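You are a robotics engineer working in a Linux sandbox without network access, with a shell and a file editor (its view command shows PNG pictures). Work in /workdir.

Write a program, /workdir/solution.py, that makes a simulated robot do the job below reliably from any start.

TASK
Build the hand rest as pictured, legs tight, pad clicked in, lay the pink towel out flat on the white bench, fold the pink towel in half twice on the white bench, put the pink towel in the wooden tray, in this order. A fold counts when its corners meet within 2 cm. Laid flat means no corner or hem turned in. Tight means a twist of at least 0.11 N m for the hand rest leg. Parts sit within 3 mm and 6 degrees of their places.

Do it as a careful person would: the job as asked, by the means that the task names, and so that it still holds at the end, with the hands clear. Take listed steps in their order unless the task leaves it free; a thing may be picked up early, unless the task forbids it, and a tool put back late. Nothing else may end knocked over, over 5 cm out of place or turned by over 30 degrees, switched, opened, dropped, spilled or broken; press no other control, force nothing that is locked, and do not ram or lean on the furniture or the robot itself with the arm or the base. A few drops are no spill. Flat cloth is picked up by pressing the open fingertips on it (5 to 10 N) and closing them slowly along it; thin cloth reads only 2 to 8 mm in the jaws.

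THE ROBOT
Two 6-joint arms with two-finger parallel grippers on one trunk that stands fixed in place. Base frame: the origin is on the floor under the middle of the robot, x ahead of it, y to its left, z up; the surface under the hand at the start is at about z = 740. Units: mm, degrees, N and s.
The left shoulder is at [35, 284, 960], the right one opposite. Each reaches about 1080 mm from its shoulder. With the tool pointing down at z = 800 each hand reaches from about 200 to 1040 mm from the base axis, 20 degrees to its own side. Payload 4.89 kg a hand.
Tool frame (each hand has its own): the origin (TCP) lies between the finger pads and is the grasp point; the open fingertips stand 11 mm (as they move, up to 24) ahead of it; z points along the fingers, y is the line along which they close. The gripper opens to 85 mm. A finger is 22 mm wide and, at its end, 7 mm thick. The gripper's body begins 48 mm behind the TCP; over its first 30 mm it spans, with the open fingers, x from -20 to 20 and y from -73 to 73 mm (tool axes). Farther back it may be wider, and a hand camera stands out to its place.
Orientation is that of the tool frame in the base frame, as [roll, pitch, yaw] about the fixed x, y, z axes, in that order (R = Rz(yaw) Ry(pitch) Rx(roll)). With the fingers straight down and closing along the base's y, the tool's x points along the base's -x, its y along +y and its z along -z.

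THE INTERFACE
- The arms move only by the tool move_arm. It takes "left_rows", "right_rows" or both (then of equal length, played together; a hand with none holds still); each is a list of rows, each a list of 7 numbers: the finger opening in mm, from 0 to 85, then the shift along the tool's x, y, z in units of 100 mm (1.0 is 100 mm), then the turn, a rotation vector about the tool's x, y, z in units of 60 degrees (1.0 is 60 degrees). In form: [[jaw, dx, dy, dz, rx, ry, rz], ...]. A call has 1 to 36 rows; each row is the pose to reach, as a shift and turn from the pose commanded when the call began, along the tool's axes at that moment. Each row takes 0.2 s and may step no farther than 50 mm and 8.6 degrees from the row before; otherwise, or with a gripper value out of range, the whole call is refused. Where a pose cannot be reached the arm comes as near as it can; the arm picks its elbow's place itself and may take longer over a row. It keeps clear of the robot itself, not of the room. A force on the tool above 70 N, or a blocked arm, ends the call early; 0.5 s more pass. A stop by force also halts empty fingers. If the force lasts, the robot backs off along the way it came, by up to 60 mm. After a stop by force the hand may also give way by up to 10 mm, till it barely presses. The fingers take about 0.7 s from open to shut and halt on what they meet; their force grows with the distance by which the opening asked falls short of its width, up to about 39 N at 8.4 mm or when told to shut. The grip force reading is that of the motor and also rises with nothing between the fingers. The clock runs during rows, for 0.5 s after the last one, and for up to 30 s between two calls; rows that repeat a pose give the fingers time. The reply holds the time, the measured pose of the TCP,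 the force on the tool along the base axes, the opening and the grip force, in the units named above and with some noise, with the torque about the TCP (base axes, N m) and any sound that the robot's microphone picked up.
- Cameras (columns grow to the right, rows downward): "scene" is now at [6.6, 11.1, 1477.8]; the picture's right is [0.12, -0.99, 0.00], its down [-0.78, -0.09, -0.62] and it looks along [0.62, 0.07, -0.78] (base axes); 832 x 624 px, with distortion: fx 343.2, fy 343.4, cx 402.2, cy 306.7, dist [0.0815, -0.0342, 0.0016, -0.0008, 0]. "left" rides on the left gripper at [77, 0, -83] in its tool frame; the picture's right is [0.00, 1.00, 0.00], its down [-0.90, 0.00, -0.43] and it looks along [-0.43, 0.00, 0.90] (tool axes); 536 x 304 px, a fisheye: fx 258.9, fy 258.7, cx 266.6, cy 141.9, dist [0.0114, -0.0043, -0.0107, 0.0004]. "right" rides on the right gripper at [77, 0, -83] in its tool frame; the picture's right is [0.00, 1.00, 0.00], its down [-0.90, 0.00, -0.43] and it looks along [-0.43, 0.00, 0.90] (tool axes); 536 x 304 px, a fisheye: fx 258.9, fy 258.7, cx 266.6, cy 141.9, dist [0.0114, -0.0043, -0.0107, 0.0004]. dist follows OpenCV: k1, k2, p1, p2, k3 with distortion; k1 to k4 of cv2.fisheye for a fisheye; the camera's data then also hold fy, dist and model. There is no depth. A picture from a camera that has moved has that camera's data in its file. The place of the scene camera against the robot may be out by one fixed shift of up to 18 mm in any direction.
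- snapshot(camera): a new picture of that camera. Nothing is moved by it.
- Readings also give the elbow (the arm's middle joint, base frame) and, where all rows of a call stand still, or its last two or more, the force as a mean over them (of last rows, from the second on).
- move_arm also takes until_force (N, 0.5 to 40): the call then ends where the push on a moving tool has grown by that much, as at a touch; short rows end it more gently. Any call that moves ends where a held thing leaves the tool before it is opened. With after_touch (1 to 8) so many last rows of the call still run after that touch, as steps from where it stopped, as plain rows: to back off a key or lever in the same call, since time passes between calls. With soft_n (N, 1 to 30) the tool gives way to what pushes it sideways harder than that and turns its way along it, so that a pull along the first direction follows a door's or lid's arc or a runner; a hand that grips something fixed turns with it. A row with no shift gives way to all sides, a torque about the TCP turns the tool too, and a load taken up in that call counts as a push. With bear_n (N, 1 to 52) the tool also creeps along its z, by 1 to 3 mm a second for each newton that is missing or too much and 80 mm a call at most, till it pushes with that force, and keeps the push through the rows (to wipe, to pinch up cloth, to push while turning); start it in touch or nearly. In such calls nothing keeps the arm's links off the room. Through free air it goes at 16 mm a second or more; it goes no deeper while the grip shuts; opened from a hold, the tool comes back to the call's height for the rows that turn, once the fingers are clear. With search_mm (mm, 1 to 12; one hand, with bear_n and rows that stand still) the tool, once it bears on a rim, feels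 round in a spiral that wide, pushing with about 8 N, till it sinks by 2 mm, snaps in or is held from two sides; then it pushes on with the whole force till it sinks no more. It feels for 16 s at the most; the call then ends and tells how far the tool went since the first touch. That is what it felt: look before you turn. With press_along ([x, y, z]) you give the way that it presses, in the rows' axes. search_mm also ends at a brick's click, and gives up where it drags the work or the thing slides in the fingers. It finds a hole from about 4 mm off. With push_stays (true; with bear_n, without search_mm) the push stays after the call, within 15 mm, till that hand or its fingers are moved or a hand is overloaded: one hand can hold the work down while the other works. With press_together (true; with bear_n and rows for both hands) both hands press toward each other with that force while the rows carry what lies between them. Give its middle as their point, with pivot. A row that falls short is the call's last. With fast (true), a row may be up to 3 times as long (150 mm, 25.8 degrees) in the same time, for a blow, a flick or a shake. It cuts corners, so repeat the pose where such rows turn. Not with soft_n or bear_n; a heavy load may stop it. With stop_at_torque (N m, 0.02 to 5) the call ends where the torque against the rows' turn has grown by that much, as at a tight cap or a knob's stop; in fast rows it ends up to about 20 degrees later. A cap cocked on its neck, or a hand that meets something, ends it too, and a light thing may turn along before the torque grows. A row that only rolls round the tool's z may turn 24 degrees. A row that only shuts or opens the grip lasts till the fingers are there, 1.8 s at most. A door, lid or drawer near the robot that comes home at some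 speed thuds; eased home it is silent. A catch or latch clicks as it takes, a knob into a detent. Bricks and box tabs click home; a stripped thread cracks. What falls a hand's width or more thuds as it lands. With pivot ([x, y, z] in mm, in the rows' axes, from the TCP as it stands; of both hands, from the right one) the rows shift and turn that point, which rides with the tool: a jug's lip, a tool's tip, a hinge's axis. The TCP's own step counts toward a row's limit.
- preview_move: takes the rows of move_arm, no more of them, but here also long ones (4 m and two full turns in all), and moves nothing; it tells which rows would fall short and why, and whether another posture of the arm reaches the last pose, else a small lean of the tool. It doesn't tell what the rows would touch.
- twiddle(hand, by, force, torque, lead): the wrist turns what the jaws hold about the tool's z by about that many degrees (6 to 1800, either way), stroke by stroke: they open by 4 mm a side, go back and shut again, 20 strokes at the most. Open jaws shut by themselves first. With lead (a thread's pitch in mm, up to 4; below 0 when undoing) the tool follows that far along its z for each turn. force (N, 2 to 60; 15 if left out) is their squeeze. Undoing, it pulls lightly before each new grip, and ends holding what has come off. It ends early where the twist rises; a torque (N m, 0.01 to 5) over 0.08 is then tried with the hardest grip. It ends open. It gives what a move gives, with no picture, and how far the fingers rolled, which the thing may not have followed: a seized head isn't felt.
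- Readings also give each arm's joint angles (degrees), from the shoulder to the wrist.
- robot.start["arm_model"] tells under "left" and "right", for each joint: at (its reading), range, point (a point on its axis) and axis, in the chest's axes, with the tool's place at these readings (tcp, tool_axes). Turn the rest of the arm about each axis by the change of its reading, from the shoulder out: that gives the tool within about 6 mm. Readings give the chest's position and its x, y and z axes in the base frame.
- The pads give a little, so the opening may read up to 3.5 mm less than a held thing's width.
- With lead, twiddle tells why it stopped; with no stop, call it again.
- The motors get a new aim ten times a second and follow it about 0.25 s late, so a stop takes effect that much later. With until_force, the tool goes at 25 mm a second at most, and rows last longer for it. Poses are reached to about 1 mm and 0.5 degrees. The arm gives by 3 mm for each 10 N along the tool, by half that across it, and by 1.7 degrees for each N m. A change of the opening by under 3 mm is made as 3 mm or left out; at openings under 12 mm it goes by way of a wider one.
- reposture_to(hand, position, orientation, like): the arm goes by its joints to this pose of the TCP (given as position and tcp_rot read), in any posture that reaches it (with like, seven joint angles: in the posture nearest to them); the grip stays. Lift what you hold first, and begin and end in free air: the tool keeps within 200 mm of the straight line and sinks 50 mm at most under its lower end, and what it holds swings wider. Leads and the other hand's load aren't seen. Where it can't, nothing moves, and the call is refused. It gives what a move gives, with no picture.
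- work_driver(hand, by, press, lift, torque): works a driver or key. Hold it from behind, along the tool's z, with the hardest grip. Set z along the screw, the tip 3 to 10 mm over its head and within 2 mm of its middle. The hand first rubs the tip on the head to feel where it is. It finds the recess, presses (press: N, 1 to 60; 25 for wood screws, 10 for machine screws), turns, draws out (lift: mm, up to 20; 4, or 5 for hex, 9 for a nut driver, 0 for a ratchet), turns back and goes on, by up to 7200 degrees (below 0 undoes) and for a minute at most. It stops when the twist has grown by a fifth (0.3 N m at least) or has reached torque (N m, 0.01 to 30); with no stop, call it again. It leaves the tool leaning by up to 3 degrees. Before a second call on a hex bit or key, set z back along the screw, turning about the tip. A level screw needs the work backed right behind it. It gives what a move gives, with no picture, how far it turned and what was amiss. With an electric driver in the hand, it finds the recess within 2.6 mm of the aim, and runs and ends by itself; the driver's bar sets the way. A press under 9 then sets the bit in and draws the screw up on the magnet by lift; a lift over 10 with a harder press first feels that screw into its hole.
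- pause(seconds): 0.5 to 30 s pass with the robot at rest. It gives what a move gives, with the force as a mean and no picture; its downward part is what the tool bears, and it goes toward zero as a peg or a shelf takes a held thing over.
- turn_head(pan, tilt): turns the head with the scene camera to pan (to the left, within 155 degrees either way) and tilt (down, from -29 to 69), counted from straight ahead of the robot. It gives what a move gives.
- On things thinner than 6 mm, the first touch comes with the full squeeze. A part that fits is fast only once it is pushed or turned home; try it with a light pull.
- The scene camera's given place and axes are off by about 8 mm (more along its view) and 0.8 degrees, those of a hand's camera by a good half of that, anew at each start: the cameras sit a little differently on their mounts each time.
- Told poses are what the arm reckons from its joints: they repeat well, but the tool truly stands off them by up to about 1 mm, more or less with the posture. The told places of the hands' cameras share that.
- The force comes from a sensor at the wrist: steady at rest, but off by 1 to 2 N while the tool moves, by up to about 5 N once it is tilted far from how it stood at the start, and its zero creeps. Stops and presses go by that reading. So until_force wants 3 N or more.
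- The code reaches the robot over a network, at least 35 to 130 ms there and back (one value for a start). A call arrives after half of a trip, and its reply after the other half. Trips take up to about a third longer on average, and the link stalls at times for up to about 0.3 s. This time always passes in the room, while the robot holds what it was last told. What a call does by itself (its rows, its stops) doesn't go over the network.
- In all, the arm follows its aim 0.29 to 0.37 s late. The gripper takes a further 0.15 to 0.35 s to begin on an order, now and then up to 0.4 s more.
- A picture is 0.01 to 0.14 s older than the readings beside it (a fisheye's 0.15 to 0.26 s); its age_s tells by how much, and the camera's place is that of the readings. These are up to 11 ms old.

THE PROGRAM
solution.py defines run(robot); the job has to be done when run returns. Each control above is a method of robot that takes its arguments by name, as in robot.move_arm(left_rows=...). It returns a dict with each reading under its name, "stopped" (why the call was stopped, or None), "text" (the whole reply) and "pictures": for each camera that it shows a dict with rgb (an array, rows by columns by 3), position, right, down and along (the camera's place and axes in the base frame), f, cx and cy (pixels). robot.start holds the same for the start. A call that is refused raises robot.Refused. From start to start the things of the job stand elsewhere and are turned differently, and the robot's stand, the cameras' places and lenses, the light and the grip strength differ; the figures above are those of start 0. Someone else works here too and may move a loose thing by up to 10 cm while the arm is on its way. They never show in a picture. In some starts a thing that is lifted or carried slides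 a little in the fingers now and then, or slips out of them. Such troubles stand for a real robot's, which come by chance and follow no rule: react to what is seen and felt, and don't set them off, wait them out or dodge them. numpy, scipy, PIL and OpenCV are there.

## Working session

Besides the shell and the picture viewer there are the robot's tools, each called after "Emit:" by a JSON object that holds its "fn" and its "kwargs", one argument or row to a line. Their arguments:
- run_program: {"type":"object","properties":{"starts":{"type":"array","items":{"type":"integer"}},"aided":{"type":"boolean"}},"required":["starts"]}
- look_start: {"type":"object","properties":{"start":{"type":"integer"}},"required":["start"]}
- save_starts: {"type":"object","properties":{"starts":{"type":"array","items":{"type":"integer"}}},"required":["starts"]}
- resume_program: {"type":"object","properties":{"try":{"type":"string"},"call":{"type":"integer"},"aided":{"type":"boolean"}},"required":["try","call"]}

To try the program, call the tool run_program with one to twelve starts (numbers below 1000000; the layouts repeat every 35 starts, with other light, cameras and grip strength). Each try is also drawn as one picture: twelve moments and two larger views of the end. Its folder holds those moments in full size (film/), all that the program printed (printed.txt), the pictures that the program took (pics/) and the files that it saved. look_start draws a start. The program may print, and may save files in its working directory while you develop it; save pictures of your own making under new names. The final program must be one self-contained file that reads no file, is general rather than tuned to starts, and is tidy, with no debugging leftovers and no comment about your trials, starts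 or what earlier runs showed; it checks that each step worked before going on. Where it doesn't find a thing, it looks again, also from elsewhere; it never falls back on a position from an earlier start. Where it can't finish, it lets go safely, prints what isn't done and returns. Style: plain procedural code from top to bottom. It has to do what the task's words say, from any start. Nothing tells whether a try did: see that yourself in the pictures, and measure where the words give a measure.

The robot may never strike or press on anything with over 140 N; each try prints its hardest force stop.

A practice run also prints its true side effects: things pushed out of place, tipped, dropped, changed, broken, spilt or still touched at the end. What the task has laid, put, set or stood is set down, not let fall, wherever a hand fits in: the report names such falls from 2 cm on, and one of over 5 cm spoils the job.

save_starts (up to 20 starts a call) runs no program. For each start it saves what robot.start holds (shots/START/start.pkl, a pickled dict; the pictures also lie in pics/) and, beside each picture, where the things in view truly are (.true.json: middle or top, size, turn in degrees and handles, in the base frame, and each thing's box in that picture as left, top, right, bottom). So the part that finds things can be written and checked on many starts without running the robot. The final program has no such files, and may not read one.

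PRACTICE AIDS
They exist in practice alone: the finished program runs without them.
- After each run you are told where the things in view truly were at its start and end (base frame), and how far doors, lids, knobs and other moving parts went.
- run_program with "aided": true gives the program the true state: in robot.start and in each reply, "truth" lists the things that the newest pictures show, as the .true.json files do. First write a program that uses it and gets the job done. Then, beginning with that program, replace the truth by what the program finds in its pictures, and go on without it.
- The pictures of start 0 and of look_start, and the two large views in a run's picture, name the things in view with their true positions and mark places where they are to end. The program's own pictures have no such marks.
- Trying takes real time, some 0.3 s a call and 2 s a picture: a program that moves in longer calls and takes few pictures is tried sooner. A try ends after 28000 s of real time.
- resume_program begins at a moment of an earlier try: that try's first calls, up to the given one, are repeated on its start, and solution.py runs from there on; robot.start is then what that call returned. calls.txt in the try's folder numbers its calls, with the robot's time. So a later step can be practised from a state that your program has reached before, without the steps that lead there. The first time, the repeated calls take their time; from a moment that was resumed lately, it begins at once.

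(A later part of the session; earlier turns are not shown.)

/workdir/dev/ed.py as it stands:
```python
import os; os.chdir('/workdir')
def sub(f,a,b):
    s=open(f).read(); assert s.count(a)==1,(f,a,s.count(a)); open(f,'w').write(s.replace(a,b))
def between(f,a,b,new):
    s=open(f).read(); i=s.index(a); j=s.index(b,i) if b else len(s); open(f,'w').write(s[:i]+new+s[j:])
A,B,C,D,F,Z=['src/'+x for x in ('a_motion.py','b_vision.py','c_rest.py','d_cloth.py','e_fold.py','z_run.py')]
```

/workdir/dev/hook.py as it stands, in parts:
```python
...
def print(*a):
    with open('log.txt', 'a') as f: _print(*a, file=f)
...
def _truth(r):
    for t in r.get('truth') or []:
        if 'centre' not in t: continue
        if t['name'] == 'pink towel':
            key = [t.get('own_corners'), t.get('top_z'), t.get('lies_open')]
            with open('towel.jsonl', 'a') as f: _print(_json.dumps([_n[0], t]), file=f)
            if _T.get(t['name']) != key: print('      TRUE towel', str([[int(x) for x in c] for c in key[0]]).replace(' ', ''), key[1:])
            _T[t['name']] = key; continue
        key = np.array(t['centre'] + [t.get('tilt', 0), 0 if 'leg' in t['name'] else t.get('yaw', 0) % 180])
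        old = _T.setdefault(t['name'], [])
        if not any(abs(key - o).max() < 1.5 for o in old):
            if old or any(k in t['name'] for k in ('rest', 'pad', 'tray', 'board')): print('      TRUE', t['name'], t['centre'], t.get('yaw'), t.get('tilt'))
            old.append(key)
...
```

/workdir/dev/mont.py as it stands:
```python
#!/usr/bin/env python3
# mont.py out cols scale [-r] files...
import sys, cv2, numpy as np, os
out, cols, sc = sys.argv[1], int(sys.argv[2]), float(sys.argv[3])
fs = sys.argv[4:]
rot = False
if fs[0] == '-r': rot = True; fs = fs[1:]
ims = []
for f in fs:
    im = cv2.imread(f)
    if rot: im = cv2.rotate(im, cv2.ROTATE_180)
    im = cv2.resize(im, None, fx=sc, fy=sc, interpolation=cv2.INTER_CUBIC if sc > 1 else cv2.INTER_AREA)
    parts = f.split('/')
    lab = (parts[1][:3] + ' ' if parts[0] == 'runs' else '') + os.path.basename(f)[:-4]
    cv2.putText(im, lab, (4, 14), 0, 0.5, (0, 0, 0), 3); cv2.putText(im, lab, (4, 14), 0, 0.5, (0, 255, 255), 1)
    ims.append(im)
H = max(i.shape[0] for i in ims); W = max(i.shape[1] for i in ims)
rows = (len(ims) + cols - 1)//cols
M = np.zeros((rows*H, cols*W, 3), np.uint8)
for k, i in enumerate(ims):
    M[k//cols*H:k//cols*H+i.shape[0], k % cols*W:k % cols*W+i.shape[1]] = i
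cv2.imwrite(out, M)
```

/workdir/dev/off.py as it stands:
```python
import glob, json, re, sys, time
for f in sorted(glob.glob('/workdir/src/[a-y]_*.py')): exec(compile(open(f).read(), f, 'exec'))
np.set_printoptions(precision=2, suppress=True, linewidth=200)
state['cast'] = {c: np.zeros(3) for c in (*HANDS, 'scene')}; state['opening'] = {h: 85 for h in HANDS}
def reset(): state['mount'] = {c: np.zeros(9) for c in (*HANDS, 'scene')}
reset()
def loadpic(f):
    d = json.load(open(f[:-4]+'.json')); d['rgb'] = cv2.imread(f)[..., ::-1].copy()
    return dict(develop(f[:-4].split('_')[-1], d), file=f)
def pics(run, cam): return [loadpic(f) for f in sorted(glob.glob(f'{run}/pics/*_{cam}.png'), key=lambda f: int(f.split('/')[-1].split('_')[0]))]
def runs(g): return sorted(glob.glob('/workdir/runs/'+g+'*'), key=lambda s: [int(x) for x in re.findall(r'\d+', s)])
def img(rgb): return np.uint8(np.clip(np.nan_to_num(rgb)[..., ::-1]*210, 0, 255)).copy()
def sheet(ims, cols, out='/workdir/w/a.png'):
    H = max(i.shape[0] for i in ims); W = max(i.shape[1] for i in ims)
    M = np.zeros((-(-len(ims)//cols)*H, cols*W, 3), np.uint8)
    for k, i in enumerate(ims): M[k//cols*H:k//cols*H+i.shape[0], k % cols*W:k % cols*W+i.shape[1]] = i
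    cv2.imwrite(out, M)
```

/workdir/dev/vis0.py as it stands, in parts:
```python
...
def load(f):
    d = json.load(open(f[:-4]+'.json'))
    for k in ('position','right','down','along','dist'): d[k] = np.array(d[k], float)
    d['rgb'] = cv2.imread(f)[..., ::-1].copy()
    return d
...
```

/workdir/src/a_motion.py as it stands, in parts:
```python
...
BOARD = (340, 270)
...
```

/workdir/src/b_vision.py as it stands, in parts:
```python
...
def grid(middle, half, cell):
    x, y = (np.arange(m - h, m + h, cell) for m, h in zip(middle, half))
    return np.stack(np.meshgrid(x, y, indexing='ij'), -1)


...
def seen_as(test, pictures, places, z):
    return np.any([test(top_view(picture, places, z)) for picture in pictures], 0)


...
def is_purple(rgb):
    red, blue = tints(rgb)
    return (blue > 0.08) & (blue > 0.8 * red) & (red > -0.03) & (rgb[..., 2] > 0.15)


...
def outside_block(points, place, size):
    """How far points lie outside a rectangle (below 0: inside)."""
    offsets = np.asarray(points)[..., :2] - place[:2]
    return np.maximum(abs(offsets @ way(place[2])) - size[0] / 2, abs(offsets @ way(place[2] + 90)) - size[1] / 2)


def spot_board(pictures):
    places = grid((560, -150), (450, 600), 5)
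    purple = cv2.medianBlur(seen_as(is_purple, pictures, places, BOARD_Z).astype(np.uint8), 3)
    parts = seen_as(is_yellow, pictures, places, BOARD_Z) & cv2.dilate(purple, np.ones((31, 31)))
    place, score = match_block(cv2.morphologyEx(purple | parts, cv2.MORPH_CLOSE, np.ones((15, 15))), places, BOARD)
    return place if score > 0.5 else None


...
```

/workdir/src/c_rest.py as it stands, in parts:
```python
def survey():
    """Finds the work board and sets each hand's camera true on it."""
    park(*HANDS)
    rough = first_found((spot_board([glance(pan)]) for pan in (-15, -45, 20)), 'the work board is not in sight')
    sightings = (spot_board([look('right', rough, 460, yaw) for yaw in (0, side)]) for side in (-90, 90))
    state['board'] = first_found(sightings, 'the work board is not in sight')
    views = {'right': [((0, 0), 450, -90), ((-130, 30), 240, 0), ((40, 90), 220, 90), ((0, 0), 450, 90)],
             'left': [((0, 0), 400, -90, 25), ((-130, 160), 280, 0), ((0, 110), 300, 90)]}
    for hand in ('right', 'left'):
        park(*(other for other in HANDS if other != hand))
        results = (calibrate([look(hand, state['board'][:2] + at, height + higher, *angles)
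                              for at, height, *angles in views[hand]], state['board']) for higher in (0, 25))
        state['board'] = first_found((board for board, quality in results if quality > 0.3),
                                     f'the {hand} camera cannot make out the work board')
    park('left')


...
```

Emit:
{"fn": "run_program", "kwargs": {
  "starts": [105,107,109,111,112,116,123,124,128,138,1,15],
  "aided": true
}}

```text
start 105: the program crashed; ended at 0 s after 0 calls; force stops 0; side effects: none; picture: runs/016_start105/film.png
truly, at the start (base frame, mm): hand rest deck middle [595.0, -247.0, 754.0], turned 0.0 degrees; hand rest leg middle [406.0, -189.0, 780.0], turned 178.0 degrees; hand rest leg middle [413.0, -134.0, 780.0], turned 120.0 degrees; wrist pad middle [614.0, -386.0, 762.0], turned 30.0 degrees; pink towel middle [575.0, 72.0, 768.0], its own corners [[490.0, 154.0, 743.0], [628.0, 97.0, 743.0], [506.0, -35.0, 744.0], [587.0, 177.0, 743.0]], 20% lying open; white bench top [745.0, 90.0, 740.0], turned 90.0 degrees; wooden tray top [534.0, 455.0, 746.0], turned -73.0 degrees; purple work board middle [550.0, -245.0, 747.0], turned -90.0 degrees; hand rest base middle [595.0, -153.0, 756.0], turned 0.0 degrees; wooden tray middle [534.0, 455.0, 754.0], turned -73.0 degrees
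truly, at the end (base frame, mm): hand rest deck middle [595.0, -247.0, 754.0], turned 0.0 degrees; hand rest leg middle [406.0, -189.0, 780.0], turned 178.0 degrees; hand rest leg middle [413.0, -134.0, 780.0], turned 120.0 degrees; wrist pad middle [614.0, -386.0, 762.0], turned 30.0 degrees; pink towel middle [575.0, 72.0, 768.0], its own corners [[490.0, 154.0, 743.0], [628.0, 97.0, 743.0], [506.0, -35.0, 744.0], [587.0, 177.0, 743.0]], 20% lying open; white bench top [745.0, 90.0, 740.0], turned 90.0 degrees; wooden tray top [534.0, 455.0, 746.0], turned -73.0 degrees; purple work board middle [550.0, -245.0, 747.0], turned -90.0 degrees; hand rest base middle [595.0, -153.0, 756.0], turned 0.0 degrees; wooden tray middle [534.0, 455.0, 754.0], turned -73.0 degrees
Traceback (most recent call last):
  File "solution.py", line 983, in run
    V = [0, 2, 4, 6, 7, 11, 18, 19, 23, 33, 1, 15].index(which(robot))
ValueError: 34 is not in list

start 107: the program crashed; ended at 0 s after 0 calls; force stops 0; side effects: none; picture: runs/016_start107/film.png
truly, at the start (base frame, mm): hand rest deck middle [595.0, -147.0, 754.0], turned 0.0 degrees; hand rest leg middle [399.0, -132.0, 780.0], turned 21.0 degrees; hand rest leg middle [460.0, -68.0, 780.0], turned 46.0 degrees; wrist pad middle [571.0, -247.0, 762.0], turned 2.0 degrees; pink towel middle [596.0, 203.0, 766.0], its own corners [[525.0, 305.0, 743.0], [652.0, 218.0, 743.0], [514.0, 98.0, 743.0], [648.0, 308.0, 744.0]], 23% lying open; white bench top [745.0, 190.0, 740.0], turned 90.0 degrees; wooden tray top [538.0, 502.0, 746.0], turned -119.0 degrees; hand rest base middle [595.0, -53.0, 756.0], turned 0.0 degrees; purple work board middle [550.0, -145.0, 747.0], turned -90.0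 degrees; leaflet middle [885.0, 535.0, 873.0], turned -82.0 degrees; wooden tray middle [538.0, 502.0, 754.0], turned -119.0 degrees
truly, at the end (base frame, mm): hand rest deck middle [595.0, -147.0, 754.0], turned 0.0 degrees; hand rest leg middle [399.0, -132.0, 780.0], turned 21.0 degrees; hand rest leg middle [460.0, -68.0, 780.0], turned 46.0 degrees; wrist pad middle [571.0, -247.0, 762.0], turned 2.0 degrees; pink towel middle [596.0, 203.0, 766.0], its own corners [[525.0, 305.0, 743.0], [652.0, 218.0, 743.0], [514.0, 98.0, 743.0], [648.0, 308.0, 744.0]], 23% lying open; white bench top [745.0, 190.0, 740.0], turned 90.0 degrees; wooden tray top [538.0, 502.0, 746.0], turned -119.0 degrees; hand rest base middle [595.0, -53.0, 756.0], turned 0.0 degrees; purple work board middle [550.0, -145.0, 747.0], turned -90.0 degrees; leaflet middle [885.0, 535.0, 873.0], turned -82.0 degrees; wooden tray middle [538.0, 502.0, 754.0], turned -119.0 degrees
Traceback (most recent call last):
  File "solution.py", line 983, in run
    V = [0, 2, 4, 6, 7, 11, 18, 19, 23, 33, 1, 15].index(which(robot))
ValueError: 25 is not in list

start 109: the program crashed; ended at 0 s after 0 calls; force stops 0; side effects: none; picture: runs/016_start109/film.png
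truly, at the start (base frame, mm): hand rest deck middle [545.0, -197.0, 754.0], turned 0.0 degrees; hand rest leg middle [412.0, -180.0, 780.0], turned -95.0 degrees; hand rest leg middle [364.0, -75.0, 780.0], turned -13.0 degrees; wrist pad middle [429.0, -339.0, 761.0], turned -4.0 degrees; pink towel middle [432.0, 165.0, 768.0], its own corners [[358.0, 259.0, 743.0], [489.0, 191.0, 743.0], [366.0, 64.0, 743.0], [462.0, 239.0, 784.0]], 18% lying open; white bench top [695.0, 140.0, 740.0], turned 90.0 degrees; wooden tray top [504.0, 504.0, 746.0], turned -108.0 degrees; hand rest base middle [545.0, -103.0, 756.0], turned 0.0 degrees; purple work board middle [500.0, -195.0, 747.0], turned -90.0 degrees; leaflet middle [902.0, 418.0, 873.0], turned -100.0 degrees; wooden tray middle [504.0, 504.0, 754.0], turned -108.0 degrees
truly, at the end (base frame, mm): hand rest deck middle [545.0, -197.0, 754.0], turned 0.0 degrees; hand rest leg middle [412.0, -180.0, 780.0], turned -95.0 degrees; hand rest leg middle [364.0, -75.0, 780.0], turned -13.0 degrees; wrist pad middle [429.0, -339.0, 761.0], turned -4.0 degrees; pink towel middle [432.0, 165.0, 768.0], its own corners [[358.0, 259.0, 743.0], [489.0, 191.0, 743.0], [366.0, 64.0, 743.0], [462.0, 239.0, 784.0]], 18% lying open; white bench top [695.0, 140.0, 740.0], turned 90.0 degrees; wooden tray top [504.0, 504.0, 746.0], turned -108.0 degrees; hand rest base middle [545.0, -103.0, 756.0], turned 0.0 degrees; purple work board middle [500.0, -195.0, 747.0], turned -90.0 degrees; leaflet middle [902.0, 418.0, 873.0], turned -100.0 degrees; wooden tray middle [504.0, 504.0, 754.0], turned -108.0 degrees
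Traceback (most recent call last):
  File "solution.py", line 983, in run
    V = [0, 2, 4, 6, 7, 11, 18, 19, 23, 33, 1, 15].index(which(robot))
ValueError: 28 is not in list

start 111: the program ran to its end; ended at 60 s after 30 calls; force stops 0; side effects: none; picture: runs/016_start111/film.png
truly, at the start (base frame, mm): hand rest deck middle [445.0, -297.0, 754.0], turned 0.0 degrees; hand rest leg middle [232.0, -243.0, 780.0], turned 58.0 degrees; hand rest leg middle [305.0, -206.0, 780.0], turned 95.0 degrees; wrist pad middle [445.0, -385.0, 762.0], turned 0.0 degrees; pink towel middle [386.0, 30.0, 765.0], its own corners [[301.0, 115.0, 743.0], [424.0, 39.0, 742.0], [307.0, -58.0, 745.0], [421.0, 144.0, 745.0]], 24% lying open; white bench top [595.0, 40.0, 740.0], turned 90.0 degrees; wooden tray top [381.0, 307.0, 746.0], turned -79.0 degrees; purple work board middle [400.0, -295.0, 747.0], turned -90.0 degrees; hand rest base middle [445.0, -203.0, 756.0], turned 0.0 degrees; leaflet middle [805.0, 363.0, 873.0], turned -84.0 degrees; wooden tray middle [381.0, 307.0, 754.0], turned -79.0 degrees
truly, at the end (base frame, mm): hand rest deck middle [445.0, -297.0, 754.0], turned 0.0 degrees; hand rest leg middle [232.0, -243.0, 780.0], turned 58.0 degrees; hand rest leg middle [305.0, -206.0, 780.0], turned 95.0 degrees; wrist pad middle [445.0, -385.0, 762.0], turned 0.0 degrees; pink towel middle [386.0, 30.0, 765.0], its own corners [[301.0, 115.0, 743.0], [424.0, 39.0, 742.0], [307.0, -58.0, 745.0], [421.0, 144.0, 745.0]], 24% lying open; white bench top [595.0, 40.0, 740.0], turned 90.0 degrees; wooden tray top [381.0, 307.0, 746.0], turned -79.0 degrees; hand rest base middle [445.0, -203.0, 756.0], turned 0.0 degrees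; purple work board middle [400.0, -295.0, 747.0], turned -90.0 degrees
FAILED the left camera cannot make out the work board

start 112: the program crashed; ended at 0 s after 0 calls; force stops 0; side effects: none; picture: runs/016_start112/film.png
truly, at the start (base frame, mm): hand rest deck middle [645.0, -297.0, 754.0], turned 0.0 degrees; hand rest leg middle [502.0, -219.0, 780.0], turned -153.0 degrees; hand rest leg middle [444.0, -267.0, 780.0], turned 40.0 degrees; wrist pad middle [645.0, -385.0, 762.0], turned 0.0 degrees; pink towel middle [614.0, 59.0, 762.0], its own corners [[537.0, 137.0, 743.0], [641.0, 63.0, 742.0], [548.0, -57.0, 743.0], [649.0, 188.0, 744.0]], 27% lying open; white bench top [795.0, 40.0, 740.0], turned 90.0 degrees; wooden tray top [583.0, 401.0, 746.0], turned -83.0 degrees; purple work board middle [600.0, -295.0, 747.0], turned -90.0 degrees; hand rest base middle [645.0, -203.0, 756.0], turned 0.0 degrees; wooden tray middle [583.0, 401.0, 754.0], turned -83.0 degrees
truly, at the end (base frame, mm): hand rest deck middle [645.0, -297.0, 754.0], turned 0.0 degrees; hand rest leg middle [502.0, -219.0, 780.0], turned -153.0 degrees; hand rest leg middle [444.0, -267.0, 780.0], turned 40.0 degrees; wrist pad middle [645.0, -385.0, 762.0], turned 0.0 degrees; pink towel middle [614.0, 59.0, 762.0], its own corners [[537.0, 137.0, 743.0], [641.0, 63.0, 742.0], [548.0, -57.0, 743.0], [649.0, 188.0, 744.0]], 27% lying open; white bench top [795.0, 40.0, 740.0], turned 90.0 degrees; wooden tray top [583.0, 401.0, 746.0], turned -83.0 degrees; purple work board middle [600.0, -295.0, 747.0], turned -90.0 degrees; hand rest base middle [645.0, -203.0, 756.0], turned 0.0 degrees; wooden tray middle [583.0, 401.0, 754.0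], turned -83.0 degrees
Traceback (most recent call last):
  File "solution.py", line 983, in run
    V = [0, 2, 4, 6, 7, 11, 18, 19, 23, 33, 1, 15].index(which(robot))
ValueError: 26 is not in list

start 116: the program crashed; ended at 0 s after 0 calls; force stops 0; side effects: none; picture: runs/016_start116/film.png
truly, at the start (base frame, mm): hand rest deck middle [645.0, -197.0, 754.0], turned 0.0 degrees; hand rest leg middle [511.0, -119.0, 780.0], turned -101.0 degrees; hand rest leg middle [489.0, -174.0, 780.0], turned -60.0 degrees; wrist pad middle [675.0, -333.0, 762.0], turned -45.0 degrees; pink towel middle [576.0, 175.0, 765.0], its own corners [[497.0, 268.0, 743.0], [617.0, 181.0, 742.0], [491.0, 104.0, 743.0], [613.0, 286.0, 744.0]], 24% lying open; white bench top [795.0, 140.0, 740.0], turned 90.0 degrees; wooden tray top [610.0, 482.0, 746.0], turned -85.0 degrees; hand rest base middle [645.0, -103.0, 756.0], turned 0.0 degrees; purple work board middle [600.0, -195.0, 747.0], turned -90.0 degrees; wooden tray middle [610.0, 482.0, 754.0], turned -85.0 degrees
truly, at the end (base frame, mm): hand rest deck middle [645.0, -197.0, 754.0], turned 0.0 degrees; hand rest leg middle [511.0, -119.0, 780.0], turned -101.0 degrees; hand rest leg middle [489.0, -174.0, 780.0], turned -60.0 degrees; wrist pad middle [675.0, -333.0, 762.0], turned -45.0 degrees; pink towel middle [576.0, 175.0, 765.0], its own corners [[497.0, 268.0, 743.0], [617.0, 181.0, 742.0], [491.0, 104.0, 743.0], [613.0, 286.0, 744.0]], 24% lying open; white bench top [795.0, 140.0, 740.0], turned 90.0 degrees; wooden tray top [610.0, 482.0, 746.0], turned -85.0 degrees; hand rest base middle [645.0, -103.0, 756.0], turned 0.0 degrees; purple work board middle [600.0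, -195.0, 747.0], turned -90.0 degrees; wooden tray middle [610.0, 482.0, 754.0], turned -85.0 degrees
Traceback (most recent call last):
  File "solution.py", line 983, in run
    V = [0, 2, 4, 6, 7, 11, 18, 19, 23, 33, 1, 15].index(which(robot))
ValueError: 28 is not in list

start 123: the program crashed; ended at 0 s after 0 calls; force stops 0; side effects: none; picture: runs/016_start123/film.png
truly, at the start (base frame, mm): hand rest deck middle [595.0, -347.0, 754.0], turned 0.0 degrees; hand rest leg middle [413.0, -303.0, 780.0], turned -55.0 degrees; hand rest leg middle [398.0, -244.0, 780.0], turned -13.0 degrees; wrist pad middle [603.0, -451.0, 762.0], turned -5.0 degrees; pink towel middle [584.0, -12.0, 767.0], its own corners [[514.0, 87.0, 743.0], [641.0, -4.0, 743.0], [499.0, -66.0, 743.0], [603.0, 109.0, 743.0]], 23% lying open; white bench top [745.0, -10.0, 740.0], turned 90.0 degrees; wooden tray top [517.0, 337.0, 746.0], turned -97.0 degrees; purple work board middle [550.0, -345.0, 747.0], turned -90.0 degrees; hand rest base middle [595.0, -253.0, 756.0], turned 0.0 degrees; wooden tray middle [517.0, 337.0, 754.0], turned -97.0 degrees
truly, at the end (base frame, mm): hand rest deck middle [595.0, -347.0, 754.0], turned 0.0 degrees; hand rest leg middle [413.0, -303.0, 780.0], turned -55.0 degrees; hand rest leg middle [398.0, -244.0, 780.0], turned -13.0 degrees; wrist pad middle [603.0, -451.0, 762.0], turned -5.0 degrees; pink towel middle [584.0, -12.0, 767.0], its own corners [[514.0, 87.0, 743.0], [641.0, -4.0, 743.0], [499.0, -66.0, 743.0], [603.0, 109.0, 743.0]], 23% lying open; white bench top [745.0, -10.0, 740.0], turned 90.0 degrees; wooden tray top [517.0, 337.0, 746.0], turned -97.0 degrees; purple work board middle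 [550.0, -345.0, 747.0], turned -90.0 degrees; hand rest base middle [595.0, -253.0, 756.0], turned 0.0 degrees; wooden tray middle [517.0, 337.0, 754.0], turned -97.0 degrees
Traceback (most recent call last):
  File "solution.py", line 983, in run
    V = [0, 2, 4, 6, 7, 11, 18, 19, 23, 33, 1, 15].index(which(robot))
ValueError: 32 is not in list

start 124: the program crashed; ended at 0 s after 0 calls; force stops 0; side effects: none; picture: runs/016_start124/film.png
truly, at the start (base frame, mm): hand rest deck middle [364.0, -250.0, 754.0], turned -2.0 degrees; hand rest leg middle [262.0, -175.0, 780.0], turned -169.0 degrees; hand rest leg middle [321.0, -160.0, 780.0], turned -83.0 degrees; wrist pad middle [445.0, -335.0, 762.0], turned 0.0 degrees; pink towel middle [423.0, 82.0, 766.0], its own corners [[356.0, 181.0, 743.0], [481.0, 95.0, 743.0], [333.0, -25.0, 749.0], [467.0, 195.0, 743.0]], 23% lying open; white bench top [595.0, 90.0, 740.0], turned 90.0 degrees; wooden tray top [399.0, 386.0, 746.0], turned -62.0 degrees; hand rest base middle [445.0, -153.0, 756.0], turned 0.0 degrees; leaflet middle [718.0, 432.0, 873.0], turned -99.0 degrees; purple work board middle [400.0, -245.0, 747.0], turned -90.0 degrees; wooden tray middle [399.0, 386.0, 754.0], turned -62.0 degrees
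truly, at the end (base frame, mm): hand rest deck middle [364.0, -250.0, 754.0], turned -2.0 degrees; hand rest leg middle [262.0, -175.0, 780.0], turned -169.0 degrees; hand rest leg middle [321.0, -160.0, 780.0], turned -83.0 degrees; wrist pad middle [445.0, -335.0, 762.0], turned 0.0 degrees; pink towel middle [423.0, 82.0, 766.0], its own corners [[356.0, 181.0, 743.0], [481.0, 95.0, 743.0], [333.0, -25.0, 749.0], [467.0, 195.0, 743.0]], 23% lying open; white bench top [595.0, 90.0, 740.0], turned 90.0 degrees; wooden tray top [399.0, 386.0, 746.0], turned -62.0 degrees; hand rest base middle [445.0, -153.0, 756.0], turned 0.0 degrees; leaflet middle [718.0, 432.0, 873.0], turned -99.0 degrees; purple work board middle [400.0, -245.0, 747.0], turned -90.0 degrees; wooden tray middle [399.0, 386.0, 754.0], turned -62.0 degrees
Traceback (most recent call last):
  File "solution.py", line 983, in run
    V = [0, 2, 4, 6, 7, 11, 18, 19, 23, 33, 1, 15].index(which(robot))
ValueError: 14 is not in list

start 128: the program crashed; ended at 0 s after 0 calls; force stops 0; side effects: none; picture: runs/016_start128/film.png
truly, at the start (base frame, mm): hand rest deck middle [545.0, -147.0, 754.0], turned 0.0 degrees; hand rest leg middle [362.0, -190.0, 780.0], turned 177.0 degrees; hand rest leg middle [408.0, -155.0, 780.0], turned 34.0 degrees; wrist pad middle [545.0, -235.0, 762.0], turned 0.0 degrees; pink towel middle [460.0, 219.0, 767.0], its own corners [[372.0, 290.0, 743.0], [492.0, 223.0, 742.0], [419.0, 97.0, 744.0], [494.0, 312.0, 744.0]], 21% lying open; white bench top [695.0, 190.0, 740.0], turned 90.0 degrees; wooden tray top [497.0, 481.0, 746.0], turned -81.0 degrees; wooden tray middle [497.0, 481.0, 754.0], turned -81.0 degrees; purple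 work board middle [500.0, -145.0, 747.0], turned -90.0 degrees; hand rest base middle [545.0, -53.0, 756.0], turned 0.0 degrees; leaflet middle [895.0, 437.0, 873.0], turned -88.0 degrees
truly, at the end (base frame, mm): hand rest deck middle [545.0, -147.0, 754.0], turned 0.0 degrees; hand rest leg middle [362.0, -190.0, 780.0], turned 177.0 degrees; hand rest leg middle [408.0, -155.0, 780.0], turned 34.0 degrees; wrist pad middle [545.0, -235.0, 762.0], turned 0.0 degrees; pink towel middle [460.0, 219.0, 767.0], its own corners [[372.0, 290.0, 743.0], [492.0, 223.0, 742.0], [419.0, 97.0, 744.0], [494.0, 312.0, 744.0]], 21% lying open; white bench top [695.0, 190.0, 740.0], turned 90.0 degrees; wooden tray top [497.0, 481.0, 746.0], turned -81.0 degrees; wooden tray middle [497.0, 481.0, 754.0], turned -81.0 degrees; purple work board middle [500.0, -145.0, 747.0], turned -90.0 degrees; hand rest base middle [545.0, -53.0, 756.0], turned 0.0 degrees; leaflet middle [895.0, 437.0, 873.0], turned -88.0 degrees
Traceback (most recent call last):
  File "solution.py", line 983, in run
    V = [0, 2, 4, 6, 7, 11, 18, 19, 23, 33, 1, 15].index(which(robot))
ValueError: 8 is not in list

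start 138: the program ran to its end; ended at 348 s after 176 calls; force stops 0; side effects: none; picture: runs/016_start138/film.png
truly, at the start (base frame, mm): hand rest deck middle [595.0, -297.0, 754.0], turned 0.0 degrees; hand rest leg middle [421.0, -182.0, 780.0], turned -60.0 degrees; hand rest leg middle [468.0, -233.0, 780.0], turned 174.0 degrees; wrist pad middle [579.0, -436.0, 762.0], turned 39.0 degrees; pink towel middle [553.0, 22.0, 770.0], its own corners [[468.0, 98.0, 743.0], [607.0, 48.0, 743.0], [479.0, -71.0, 744.0], [522.0, 147.0, 749.0]], 19% lying open; white bench top [745.0, 40.0, 740.0], turned 90.0 degrees; wooden tray top [498.0, 409.0, 746.0], turned -89.0 degrees; purple work board middle [550.0, -295.0, 747.0], turned -90.0 degrees; hand rest base middle [595.0, -203.0, 756.0], turned 0.0 degrees; wooden tray middle [498.0, 409.0, 754.0], turned -89.0 degrees; leaflet middle [884.0, 385.0, 873.0], turned -101.0 degrees
truly, at the end (base frame, mm): hand rest deck middle [595.0, -297.0, 754.0], turned 0.0 degrees; hand rest leg middle [421.0, -182.0, 780.0], turned -60.0 degrees; hand rest leg middle [468.0, -233.0, 780.0], turned 174.0 degrees; wrist pad middle [579.0, -436.0, 762.0], turned 39.0 degrees; pink towel middle [505.0, 402.0, 759.0], its own corners [[418.0, 447.0, 749.0], [431.0, 466.0, 763.0], [395.0, 469.0, 749.0], [416.0, 469.0, 749.0]], 28% lying open; white bench top [745.0, 40.0, 740.0], turned 90.0 degrees; wooden tray top [498.0, 409.0, 746.0], turned -89.0 degrees; wooden tray middle [498.0, 409.0, 754.0], turned -89.0 degrees; purple work board middle [550.0, -295.0, 747.0], turned -90.0 degrees; hand rest base middle [595.0, -203.0, 756.0], turned 0.0 degrees; leaflet middle [884.0, 385.0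, 873.0], turned -101.0 degrees
done

start 1: the program ran to its end; ended at 317 s after 151 calls; force stops 0; side effects: none; picture: runs/016_start1/film.png
truly, at the start (base frame, mm): hand rest deck middle [595.0, -297.0, 754.0], turned 0.0 degrees; hand rest leg middle [415.0, -249.0, 780.0], turned 111.0 degrees; hand rest leg middle [404.0, -344.0, 780.0], turned -112.0 degrees; wrist pad middle [595.0, -385.0, 762.0], turned 0.0 degrees; pink towel middle [541.0, 83.0, 764.0], its own corners [[464.0, 153.0, 743.0], [574.0, 81.0, 742.0], [455.0, -15.0, 756.0], [564.0, 208.0, 743.0]], 23% lying open; white bench top [745.0, 40.0, 740.0], turned 90.0 degrees; wooden tray top [527.0, 393.0, 746.0], turned -110.0 degrees; purple work board middle [550.0, -295.0, 747.0], turned -90.0 degrees; hand rest base middle [595.0, -203.0, 756.0], turned 0.0 degrees; wooden tray middle [527.0, 393.0, 754.0], turned -110.0 degrees
truly, at the end (base frame, mm): hand rest deck middle [595.0, -297.0, 754.0], turned 0.0 degrees; hand rest leg middle [415.0, -249.0, 780.0], turned 111.0 degrees; hand rest leg middle [404.0, -344.0, 780.0], turned -112.0 degrees; wrist pad middle [595.0, -385.0, 762.0], turned 0.0 degrees; pink towel middle [533.0, 389.0, 758.0], its own corners [[490.0, 487.0, 761.0], [478.0, 467.0, 749.0], [467.0, 488.0, 749.0], [466.0, 491.0, 757.0]], 28% lying open; white bench top [745.0, 40.0, 740.0], turned 90.0 degrees; wooden tray top [527.0, 393.0, 746.0], turned -110.0 degrees; wooden tray middle [527.0, 393.0, 754.0], turned -110.0 degrees; purple work board middle [550.0, -295.0, 747.0], turned -90.0 degrees; hand rest base middle [595.0, -203.0, 756.0], turned 0.0 degrees; leaflet middle [839.0, 411.0, 873.0], turned -92.0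 degrees
done

start 15: the program ran to its end; ended at 325 s after 153 calls; force stops 0; side effects: none; picture: runs/016_start15/film.png
truly, at the start (base frame, mm): hand rest deck middle [495.0, -247.0, 754.0], turned 0.0 degrees; hand rest leg middle [296.0, -205.0, 780.0], turned -113.0 degrees; hand rest leg middle [370.0, -143.0, 780.0], turned 14.0 degrees; wrist pad middle [495.0, -335.0, 762.0], turned 0.0 degrees; pink towel middle [418.0, 26.0, 768.0], its own corners [[334.0, 111.0, 743.0], [469.0, 45.0, 743.0], [366.0, -93.0, 745.0], [442.0, 125.0, 743.0]], 20% lying open; white bench top [645.0, 90.0, 740.0], turned 90.0 degrees; wooden tray top [479.0, 342.0, 746.0], turned -97.0 degrees; wooden tray middle [479.0, 342.0, 754.0], turned -97.0 degrees; purple work board middle [450.0, -245.0, 747.0], turned -90.0 degrees; hand rest base middle [495.0, -153.0, 756.0], turned 0.0 degrees; leaflet middle [839.0, 441.0, 873.0], turned -80.0 degrees
truly, at the end (base frame, mm): hand rest deck middle [495.0, -247.0, 754.0], turned 0.0 degrees; hand rest leg middle [296.0, -205.0, 780.0], turned -113.0 degrees; hand rest leg middle [370.0, -143.0, 780.0], turned 14.0 degrees; wrist pad middle [495.0, -335.0, 762.0], turned 0.0 degrees; pink towel middle [482.0, 333.0, 758.0], its own corners [[390.0, 412.0, 756.0], [390.0, 405.0, 749.0], [406.0, 403.0, 749.0], [415.0, 403.0, 767.0]], 27% lying open; white bench top [645.0, 90.0, 740.0], turned 90.0 degrees; wooden tray top [479.0, 342.0, 746.0], turned -97.0 degrees; wooden tray middle [479.0, 342.0, 754.0], turned -97.0 degrees; purple work board middle [450.0, -245.0, 747.0], turned -90.0 degrees; hand rest base middle [495.0, -153.0, 756.0], turned 0.0 degrees
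done
```

```bash
cd /workdir; for s in 138 1 15; do echo "## $s"; grep -h "RESULT\|hold_up\|drag_\|blocked\|short\|left the" runs/016_start$s/log.txt | cut -c1-170; grep -h "rectangle" runs/016_start$s/log.txt | tail -3; done; bash dev/L 016_start111 | grep "calib\|match"; grep -h calibrate runs/01[3-6]*/log.txt | awk '{print $NF}' | tr -d ')' | sort | tr '\n' ' '; python3 dev/mont.py w/a.png 3 0.7 $(ls runs/016_start111/pics/*left.png | tail -6)
```

```text
## 138
RESULT variant 13 (72, 35) (60, 20)
hold_up ((left right)) -> 264.40
drag_along ((left right) 264.40) -> None
hold_up ((left right)) -> 355.60
drag_across (355.60) -> None
hold_up ((left right)) -> 343.90
drag_across (343.90) -> None
RESULT attempts 3
RESULT flat 1.0 750.0
RESULT fold1 top-bottom [3.0,-23.0,6.0] [0.0,-28.0,7.0] 0.53
RESULT fold2 spread 37 [[10,-13,0],[-22,8,0],[4,9,0],[8,-5,16]] 0.28 780.0
RESULT tray spread 36 [[3,-16,0],[-20,6,0],[1,6,0],[16,3,14]] 0.28 784.0
 rectangle (<(523, 2)>) -> ([562.1,46.0,-0.6] [384.0,152.2] 12.21)
 rectangle (<(335, 2)>) -> ([524.0,11.3,-1.5] [211.4,147.7] 16.43)
rectangle (<(325, 2)>) -> ([503.0,404.9,2.0] [205.3,142.7] 16.09)
## 1
RESULT variant 10 (60, 42) (60, 20)
hold_up ((left right)) -> 389.80
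drag_across (389.80) -> None
hold_up ((left right)) -> 173.90
drag_along ((left right) 173.90) -> None
RESULT attempts 2
RESULT flat 1.0 749.0
RESULT fold1 top-bottom [-4.0,32.0,9.0] [-2.0,-26.0,9.0] 0.48
RESULT fold2 spread 44 [[14,-21,0],[-1,3,0],[-15,12,4],[1,6,11]] 0.29 769.0
RESULT tray spread 27 [[8,-14,0],[-9,2,0],[-11,4,8],[13,9,12]] 0.28 778.0
 rectangle (<(512, 2)>) -> ([560.5,41.5,0.0] [385.0,147.5] 29.42)
 rectangle (<(340, 2)>) -> ([528.0,19.2,-7.2] [207.5,153.8] 15.59)
rectangle (<(327, 2)>) -> ([535.9,389.3,-22.0] [203.5,142.5] 19.08)
## 15
RESULT variant 13 (72, 35) (60, 20)
hold_up ((left right)) -> 451.70
drag_across (451.70) -> None
hold_up ((left right)) -> 352.40
drag_across (352.40) -> None
RESULT attempts 2
RESULT flat 1.0 750.0
RESULT fold1 top-bottom [2.0,-23.0,2.0] [3.0,-18.0,1.0] 0.51
RESULT fold2 spread 30 [[-8,0,0],[16,8,0],[-12,1,5],[4,-10,18]] 0.27 772.0
RESULT tray spread 27 [[-10,-2,0],[6,-2,0],[-11,5,7],[15,-1,18]] 0.27 778.0
 rectangle (<(520, 2)>) -> ([467.0,91.7,0.3] [385.8,147.2] 12.14)
 rectangle (<(334, 2)>) -> ([437.6,53.7,5.1] [205.1,148.0] 17.19)
rectangle (<(323, 2)>) -> ([483.2,333.6,-5.7] [199.9,141.4] 16.87)
match_block (  (340 270)) -> ([340.0,-270.0,0.0] 0.75450915)
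match_block (  (340 270)) -> ([330.0,-295.0,0.0] 0.858642)
calibrate ( [330.0,-295.0,0.0]) -> ([322.6,-299.8,1.3] 0.30)
calibrate ( [322.6,-299.8,1.3]) -> ([335.3,-287.3,-0.1] 0.27)
calibrate ( [322.6,-299.8,1.3]) -> ([310.9,-294.2,-0.3] 0.29)
0.20 0.27 0.28 0.29 0.30 0.56 0.57 0.58 0.58 0.58 0.58 0.60 0.60 0.60 0.60 0.61 0.61 0.61 0.61 0.61 0.61 0.62 0.62 0.62 0.62 0.62 0.63 0.63 0.63 0.63 0.64 0.65 0.66 0.66 0.66 0.67 0.67 0.67 0.67 0.68 0.68 0.68 0.69 0.69 0.69 0.79 0.81 0.82 0.84 0.85 0.88 0.91 0.92 0.92 0.92 0.93 0.93 0.94 0.94 0.95 0.97 0.98 0.98 0.98 0.99 
```

View /workdir/w/a.png

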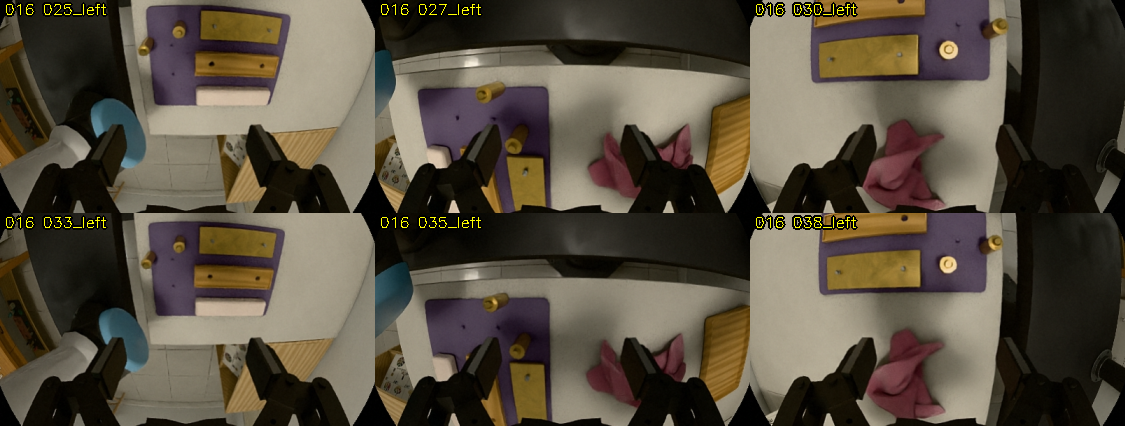

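```bash
cd /workdir; cat > /tmp/w7.py <<'E'
exec(open('/workdir/dev/off.py').read())
def tb(s):
    T=json.load(open(glob.glob(f'/workdir/shots/{s%35}/pics/*scene*.true.json')[0]))['things']
    return np.array([t for t in T if t['name']=='purple work board'][0]['centre'][:2])
tests={'old':is_purple,'d.04':lambda v:is_purple(v)&(v[...,2]-v[...,1]>.04),'d.06':lambda v:is_purple(v)&(v[...,2]-v[...,1]>.06),'d.04r':lambda v:is_purple(v)&(v[...,2]-v[...,1]>.04)&(v[...,0]-v[...,1]>.008)}
rows={'scene':[],'right':[]}
for r in runs('014')+runs('015')+runs('016')+runs('013'):
    s=int(r.split('start')[-1])
    fs=lambda c:sorted(glob.glob(f'{r}/pics/*_{c}.png'))
    if len(fs('right'))<7: continue
    places=grid(tb(s),(450,300),5); o=outside_block(places,np.r_[tb(s),0],BOARD)
    for cam,P in (('scene',[loadpic(fs('scene')[1])]),('right',[loadpic(f) for f in fs('right')[1:3]])):
        row_=[s]
        for t in tests.values():
            m=cv2.medianBlur(seen_as(t,P,places,746).astype(np.uint8),3); row_+=[m[o<0].sum(),m[o>45].sum()]
        rows[cam].append(row_)
for c,R in rows.items():
    R=np.array(R,int); print(c,len(R))
    for i,n in enumerate(tests): print(n,'in min',np.sort(R[:,1+2*i])[:4],'out max',np.sort(R[:,2+2*i])[-4:])
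E
python3 /tmp/w7.py
```

```text
scene 24
old in min [1267 1271 1451 1452] out max [218 231 466 478]
d.04 in min [1267 1271 1451 1452] out max [0 0 2 7]
d.06 in min [1267 1271 1442 1444] out max [0 0 0 0]
d.04r in min [1263 1263 1446 1447] out max [0 0 0 4]
right 24
old in min [1541 1842 1853 1879] out max [1 2 4 5]
d.04 in min [1541 1842 1853 1879] out max [0 0 0 0]
d.06 in min [1536 1824 1840 1875] out max [0 0 0 0]
d.04r in min [1541 1842 1853 1879] out max [0 0 0 0]
```

```bash
cd /workdir; python3 - <<'E'
exec(open('dev/ed.py').read())
sub(B,"(blue > 0.08) & (blue > 0.8 * red) & (red > -0.03) & (rgb[..., 2] > 0.15)","(blue > 0.08) & (blue > 0.8 * red) & (red > -0.03) & (rgb[..., 2] - rgb[..., 1] > 0.05)")
between(B,"    parts = seen_as(is_yellow","    return place if score > 0.5","    place, score = match_block(cv2.morphologyEx(purple, cv2.MORPH_CLOSE, np.ones((25, 25))), places, BOARD)\n")
E
cat > /tmp/w3.py <<'E'
exec(open('/workdir/dev/off.py').read())
def tb(s):
    T=json.load(open(glob.glob(f'/workdir/shots/{s%35}/pics/*scene*.true.json')[0]))['things']
    return np.array([t for t in T if t['name']=='purple work board'][0]['centre'][:2])
mb=match_block; ims=[]
def match_block(*a):
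    r=mb(*a); sc.append(round(float(r[1]),2)); ims.append(np.dstack([a[0][::-1,::-1][30:,50:200]*255]*3)); return r
for r in runs('013')+runs('015')+runs('016'):
    s=int(r.split('start')[-1]); sc=[]
    fs=lambda c:sorted(glob.glob(f'{r}/pics/*_{c}.png'))
    if len(fs('right'))<7: continue
    a=spot_board([loadpic(fs('scene')[1])]); b=spot_board([loadpic(f) for f in fs('right')[1:3]])
    print(s,*[None if x is None else x-np.r_[tb(s),0] for x in (a,b)],sc,end=' | ')
sheet(ims,10)
E
python3 /tmp/w3.py;  python3 dev/mont.py w/b.png 3 0.7 $(ls runs/016_start111/pics/*right.png | head -4 | tail -3)
```

```text
76 [-5.  5.  0.] [0. 0. 0.] [0.81, 0.8] | 103 [25.  5.  0.] [ 0. -5.  0.] [0.81, 0.82] | 105 [5. 5. 0.] [-5.  5.  0.] [0.8, 0.89] | 107 [ 10. -10.   0.] [0. 0. 0.] [0.87, 0.9] | 109 [-10. -15.   0.] [ 5.  0. -3.] [0.88, 0.72] | 111 [-5. 20.  0.] [-5.  0.  0.] [0.81, 0.98] | 112 [ 5. -5.  0.] [0. 0. 0.] [0.86, 0.89] | 116 [-5.  5.  0.] [0. 0. 0.] [0.9, 1.0] | 123 [5. 5. 0.] [0. 5. 0.] [0.86, 0.7] | 124 [25. 10.  0.] [-5.  0.  0.] [0.81, 0.92] | 128 [-15.  20.   0.] [-5.  0.  0.] [0.79, 0.84] | 138 [15.  5.  0.] [10. 15.  0.] [0.81, 0.76] | 1 [  5. -15.   0.] [ 5. -5.  0.] [0.86, 0.88] | 15 [ 5. 25.  0.] [-5.  0.  0.] [0.78, 0.99] | 111 [-5. 25.  0.] [-5.  0.  0.] [0.81, 0.94] | 138 [15.  5.  0.] [ 0. 10.  0.] [0.81, 0.81] | 
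```

View /workdir/w/b.png

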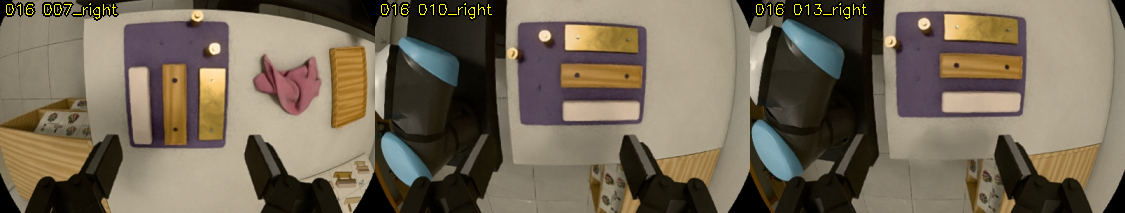

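```bash
cd /workdir; sed -i 's/if quality > 0.3),/if quality > 0.42),/' src/c_rest.py; for s in 1 15; do echo "## $s"; bash dev/L 016_start$s 150 | sed -n '/RESULT flat/,$p' | grep -v "match_block\|^fit\|unmoved\|until_force\|rectangle\|fold_\|RESULT" | sed 's/TRUE towel //'; done; python3 dev/mont.py w/a.png 3 0.9 $(for s in 138 1 15; do ls runs/016_start$s/pics/*left.png | tail -12 | sed -n '1p;4p;6p'; done)
```

```text
## 1
[[392,120,743],[768,96,746],[757,-145,743],[380,-127,743]] [756.0, 0.93]
#91 t193 {'bear_n': 6} l [407.9,7.2,767.4] F[-0.4,1.3,6.0] w4.5 r [747.6,-9.0,767.7] F[0.0,1.2,5.5] w3.8 
[[390,106,743],[766,86,746],[756,-138,743],[381,-119,743]] [793.0, 0.85]
pinch ({left:[407.2,7.7,769.5,-2.9,0.0,0.0],right:[747.5,-9.8,769.5,-2.9,0.0,0.0]} ) -> (left right)
[[388,8,810],[760,-7,811],[762,-30,783],[389,2,784]] [933.0, 0.12]
[[371,162,815],[746,160,815],[748,138,786],[375,157,785]] [937.0, 0.09]
[[371,168,765],[747,173,767],[748,145,743],[372,148,743]] [887.0, 0.11]
[[370,130,745],[745,142,760],[748,137,743],[373,97,743]] [852.0, 0.27]
[[375,112,747],[746,102,749],[747,126,743],[377,80,743]] [826.0, 0.33]
[[372,86,752],[746,88,752],[748,114,743],[376,54,743]] [766.0, 0.47]
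[[372,86,752],[746,88,752],[748,114,743],[376,54,743]] [773.0, 0.48]
lay_doubled ({left:[392.0,-19.3,740.0,0.0,0.0,0.0],right:[732.8,-19.3,740.0,0.0,0.0,0.0]} (30 30) 125 30) -> True
[[395,96,751],[727,90,752],[730,115,743],[395,62,743]] [778.0, 0.44]
#111 t232 {'bear_n': 6} l [560.8,48.9,770.8] F[-1.3,-0.9,6.5] w9.4 
[[404,102,750],[714,96,752],[717,121,743],[405,68,743]] [813.0, 0.41]
pinch ({left:[560.5,49.5,773.0,90.0,0.0,0.0]}  50) -> (left)
[[535,133,811],[586,106,805],[578,131,793],[564,129,795]] [984.0, 0.09]
[[327,96,820],[374,60,802],[377,79,789],[353,87,797]] [983.0, 0.1]
[[327,93,771],[369,57,749],[370,80,743],[353,86,745]] [929.0, 0.1]
[[370,96,753],[385,65,743],[373,93,743],[360,103,744]] [895.0, 0.17]
[[424,96,754],[441,69,743],[424,93,743],[409,101,747]] [832.0, 0.25]
[[452,99,754],[466,72,743],[450,96,743],[437,105,747]] [773.0, 0.28]
[[452,99,754],[465,72,743],[450,96,743],[436,105,747]] [769.0, 0.29]
lay_doubled ({left:[607.0,15.7,740.0,90.0,0.0,0.0]} (60 42) 165 60) -> True
find_tray () -> [527.9,392.4,-19.8]
[[474,100,755],[482,72,743],[466,97,743],[454,106,748]] [778.0, 0.27]
#136 t285 {'bear_n': 6} l [622.7,11.7,770.9] F[0.0,1.1,8.5] w9.4 
[[479,99,755],[487,72,743],[471,97,743],[460,105,748]] [812.0, 0.26]
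pinch ({left:[624.4,12.0,772.8,82.8,0.0,20.0]}  55) -> (left)
[[621,85,828],[655,50,811],[647,74,801],[634,83,801]] [996.0, 0.08]
[[409,512,828],[442,469,810],[430,497,800],[419,507,801]] [996.0, 0.09]
[[402,520,788],[422,481,771],[417,505,753],[402,515,753]] [939.0, 0.11]
[[435,509,781],[422,470,749],[414,511,767],[412,514,779]] [905.0, 0.18]
[[465,497,762],[457,476,749],[444,498,749],[442,501,757]] [844.0, 0.24]
[[490,487,761],[478,467,749],[466,489,749],[465,491,757]] [787.0, 0.27]
[[490,487,761],[478,467,749],[467,488,749],[466,491,757]] [781.0, 0.27]
[[490,487,761],[478,467,749],[467,488,749],[466,491,757]] [778.0, 0.28]
lay_doubled ({left:[605.0,364.6,746.0,70.2,0.0,0.0]} (60 20) 165 30) -> True
put_in_tray () -> None
## 15
[[316,-71,746],[691,-87,745],[705,156,745],[328,171,743]] [756.0, 0.91]
#93 t203 {'bear_n': 6} l [345.1,62.4,767.4] F[-0.8,0.3,7.8] w4.0 r [680.4,49.1,767.3] F[-0.6,0.5,6.1] w4.0 
[[316,-63,746],[689,-79,745],[703,146,745],[327,162,743]] [793.0, 0.84]
pinch ({left:[345.0,63.2,769.5,-2.4,0.0,0.0],right:[679.3,49.2,769.5,-2.4,0.0,0.0]} ) -> (left right)
[[321,49,784],[694,44,783],[699,57,810],[324,56,811]] [934.0, 0.1]
[[275,194,787],[649,203,784],[654,210,813],[278,201,818]] [936.0, 0.1]
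[[275,201,743],[649,202,743],[654,211,764],[279,198,769]] [886.0, 0.14]
[[277,201,747],[650,198,746],[654,181,751],[279,178,749]] [851.0, 0.32]
[[277,179,747],[650,176,750],[653,159,752],[279,156,749]] [825.0, 0.39]
[[277,162,747],[651,158,751],[654,140,752],[279,139,749]] [766.0, 0.51]
[[277,162,747],[651,158,751],[654,140,752],[279,139,749]] [768.0, 0.51]
lay_doubled ({left:[300.0,29.6,740.0,0.0,0.0,0.0],right:[634.7,29.6,740.0,0.0,0.0,0.0]} (30 30) 125 30) -> True
[[300,162,747],[628,163,751],[632,145,752],[302,139,749]] [777.0, 0.45]
#113 t241 {'bear_n': 6} l [467.7,100.1,770.8] F[-1.2,0.5,7.2] w8.3 
[[310,161,747],[616,164,751],[620,146,752],[312,138,749]] [807.0, 0.43]
pinch ({left:[467.0,99.7,773.0,90.3,0.0,0.0]}  50) -> (left)
[[463,145,782],[481,147,786],[488,156,803],[464,128,793]] [981.0, 0.08]
[[252,110,786],[270,106,787],[285,112,802],[246,93,803]] [982.0, 0.1]
[[251,111,743],[270,100,743],[286,104,750],[243,100,765]] [930.0, 0.11]
[[256,119,747],[275,104,742],[289,122,743],[268,107,759]] [895.0, 0.16]
[[308,113,748],[313,112,743],[337,120,743],[323,102,761]] [829.0, 0.23]
[[330,112,748],[335,111,743],[359,119,743],[346,101,761]] [777.0, 0.27]
[[331,112,748],[336,111,743],[360,119,743],[347,101,761]] [779.0, 0.27]
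[[331,112,748],[336,111,743],[360,119,743],[347,101,761]] [772.0, 0.27]
lay_doubled ({left:[515.0,64.6,740.0,90.0,0.0,0.0]} (72 35) 165 60) -> True
find_tray () -> [479.4,341.4,-6.7]
[[331,112,748],[336,111,743],[360,119,743],[347,101,761]] [771.0, 0.27]
[[346,113,748],[351,112,743],[375,120,743],[363,102,761]] [773.0, 0.26]
#138 t295 {'bear_n': 6} l [530.1,67.5,770.5] F[-2.6,-0.1,7.7] w10.1 
[[351,110,748],[356,109,743],[380,118,743],[369,99,761]] [807.0, 0.25]
pinch ({left:[532.2,67.2,772.8,95.1,0.0,20.0]}  55) -> (left)
[[497,119,796],[516,117,796],[519,119,806],[493,102,819]] [993.0, 0.09]
[[328,411,796],[346,405,795],[349,407,806],[321,395,818]] [992.0, 0.1]
[[326,411,750],[340,401,745],[344,402,754],[319,405,783]] [938.0, 0.1]
[[321,408,747],[334,398,742],[338,399,747],[330,404,778]] [900.0, 0.18]
[[366,419,756],[366,411,749],[383,409,749],[391,409,767]] [841.0, 0.23]
[[390,412,757],[390,405,749],[405,403,749],[415,403,767]] [782.0, 0.26]
[[390,412,757],[390,405,749],[406,403,749],[415,403,767]] [780.0, 0.27]
[[390,412,756],[390,405,749],[406,403,749],[415,403,767]] [778.0, 0.27]
lay_doubled ({left:[560.8,331.8,746.0,83.3,0.0,0.0]} (60 20) 165 30) -> True
put_in_tray () -> None
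```

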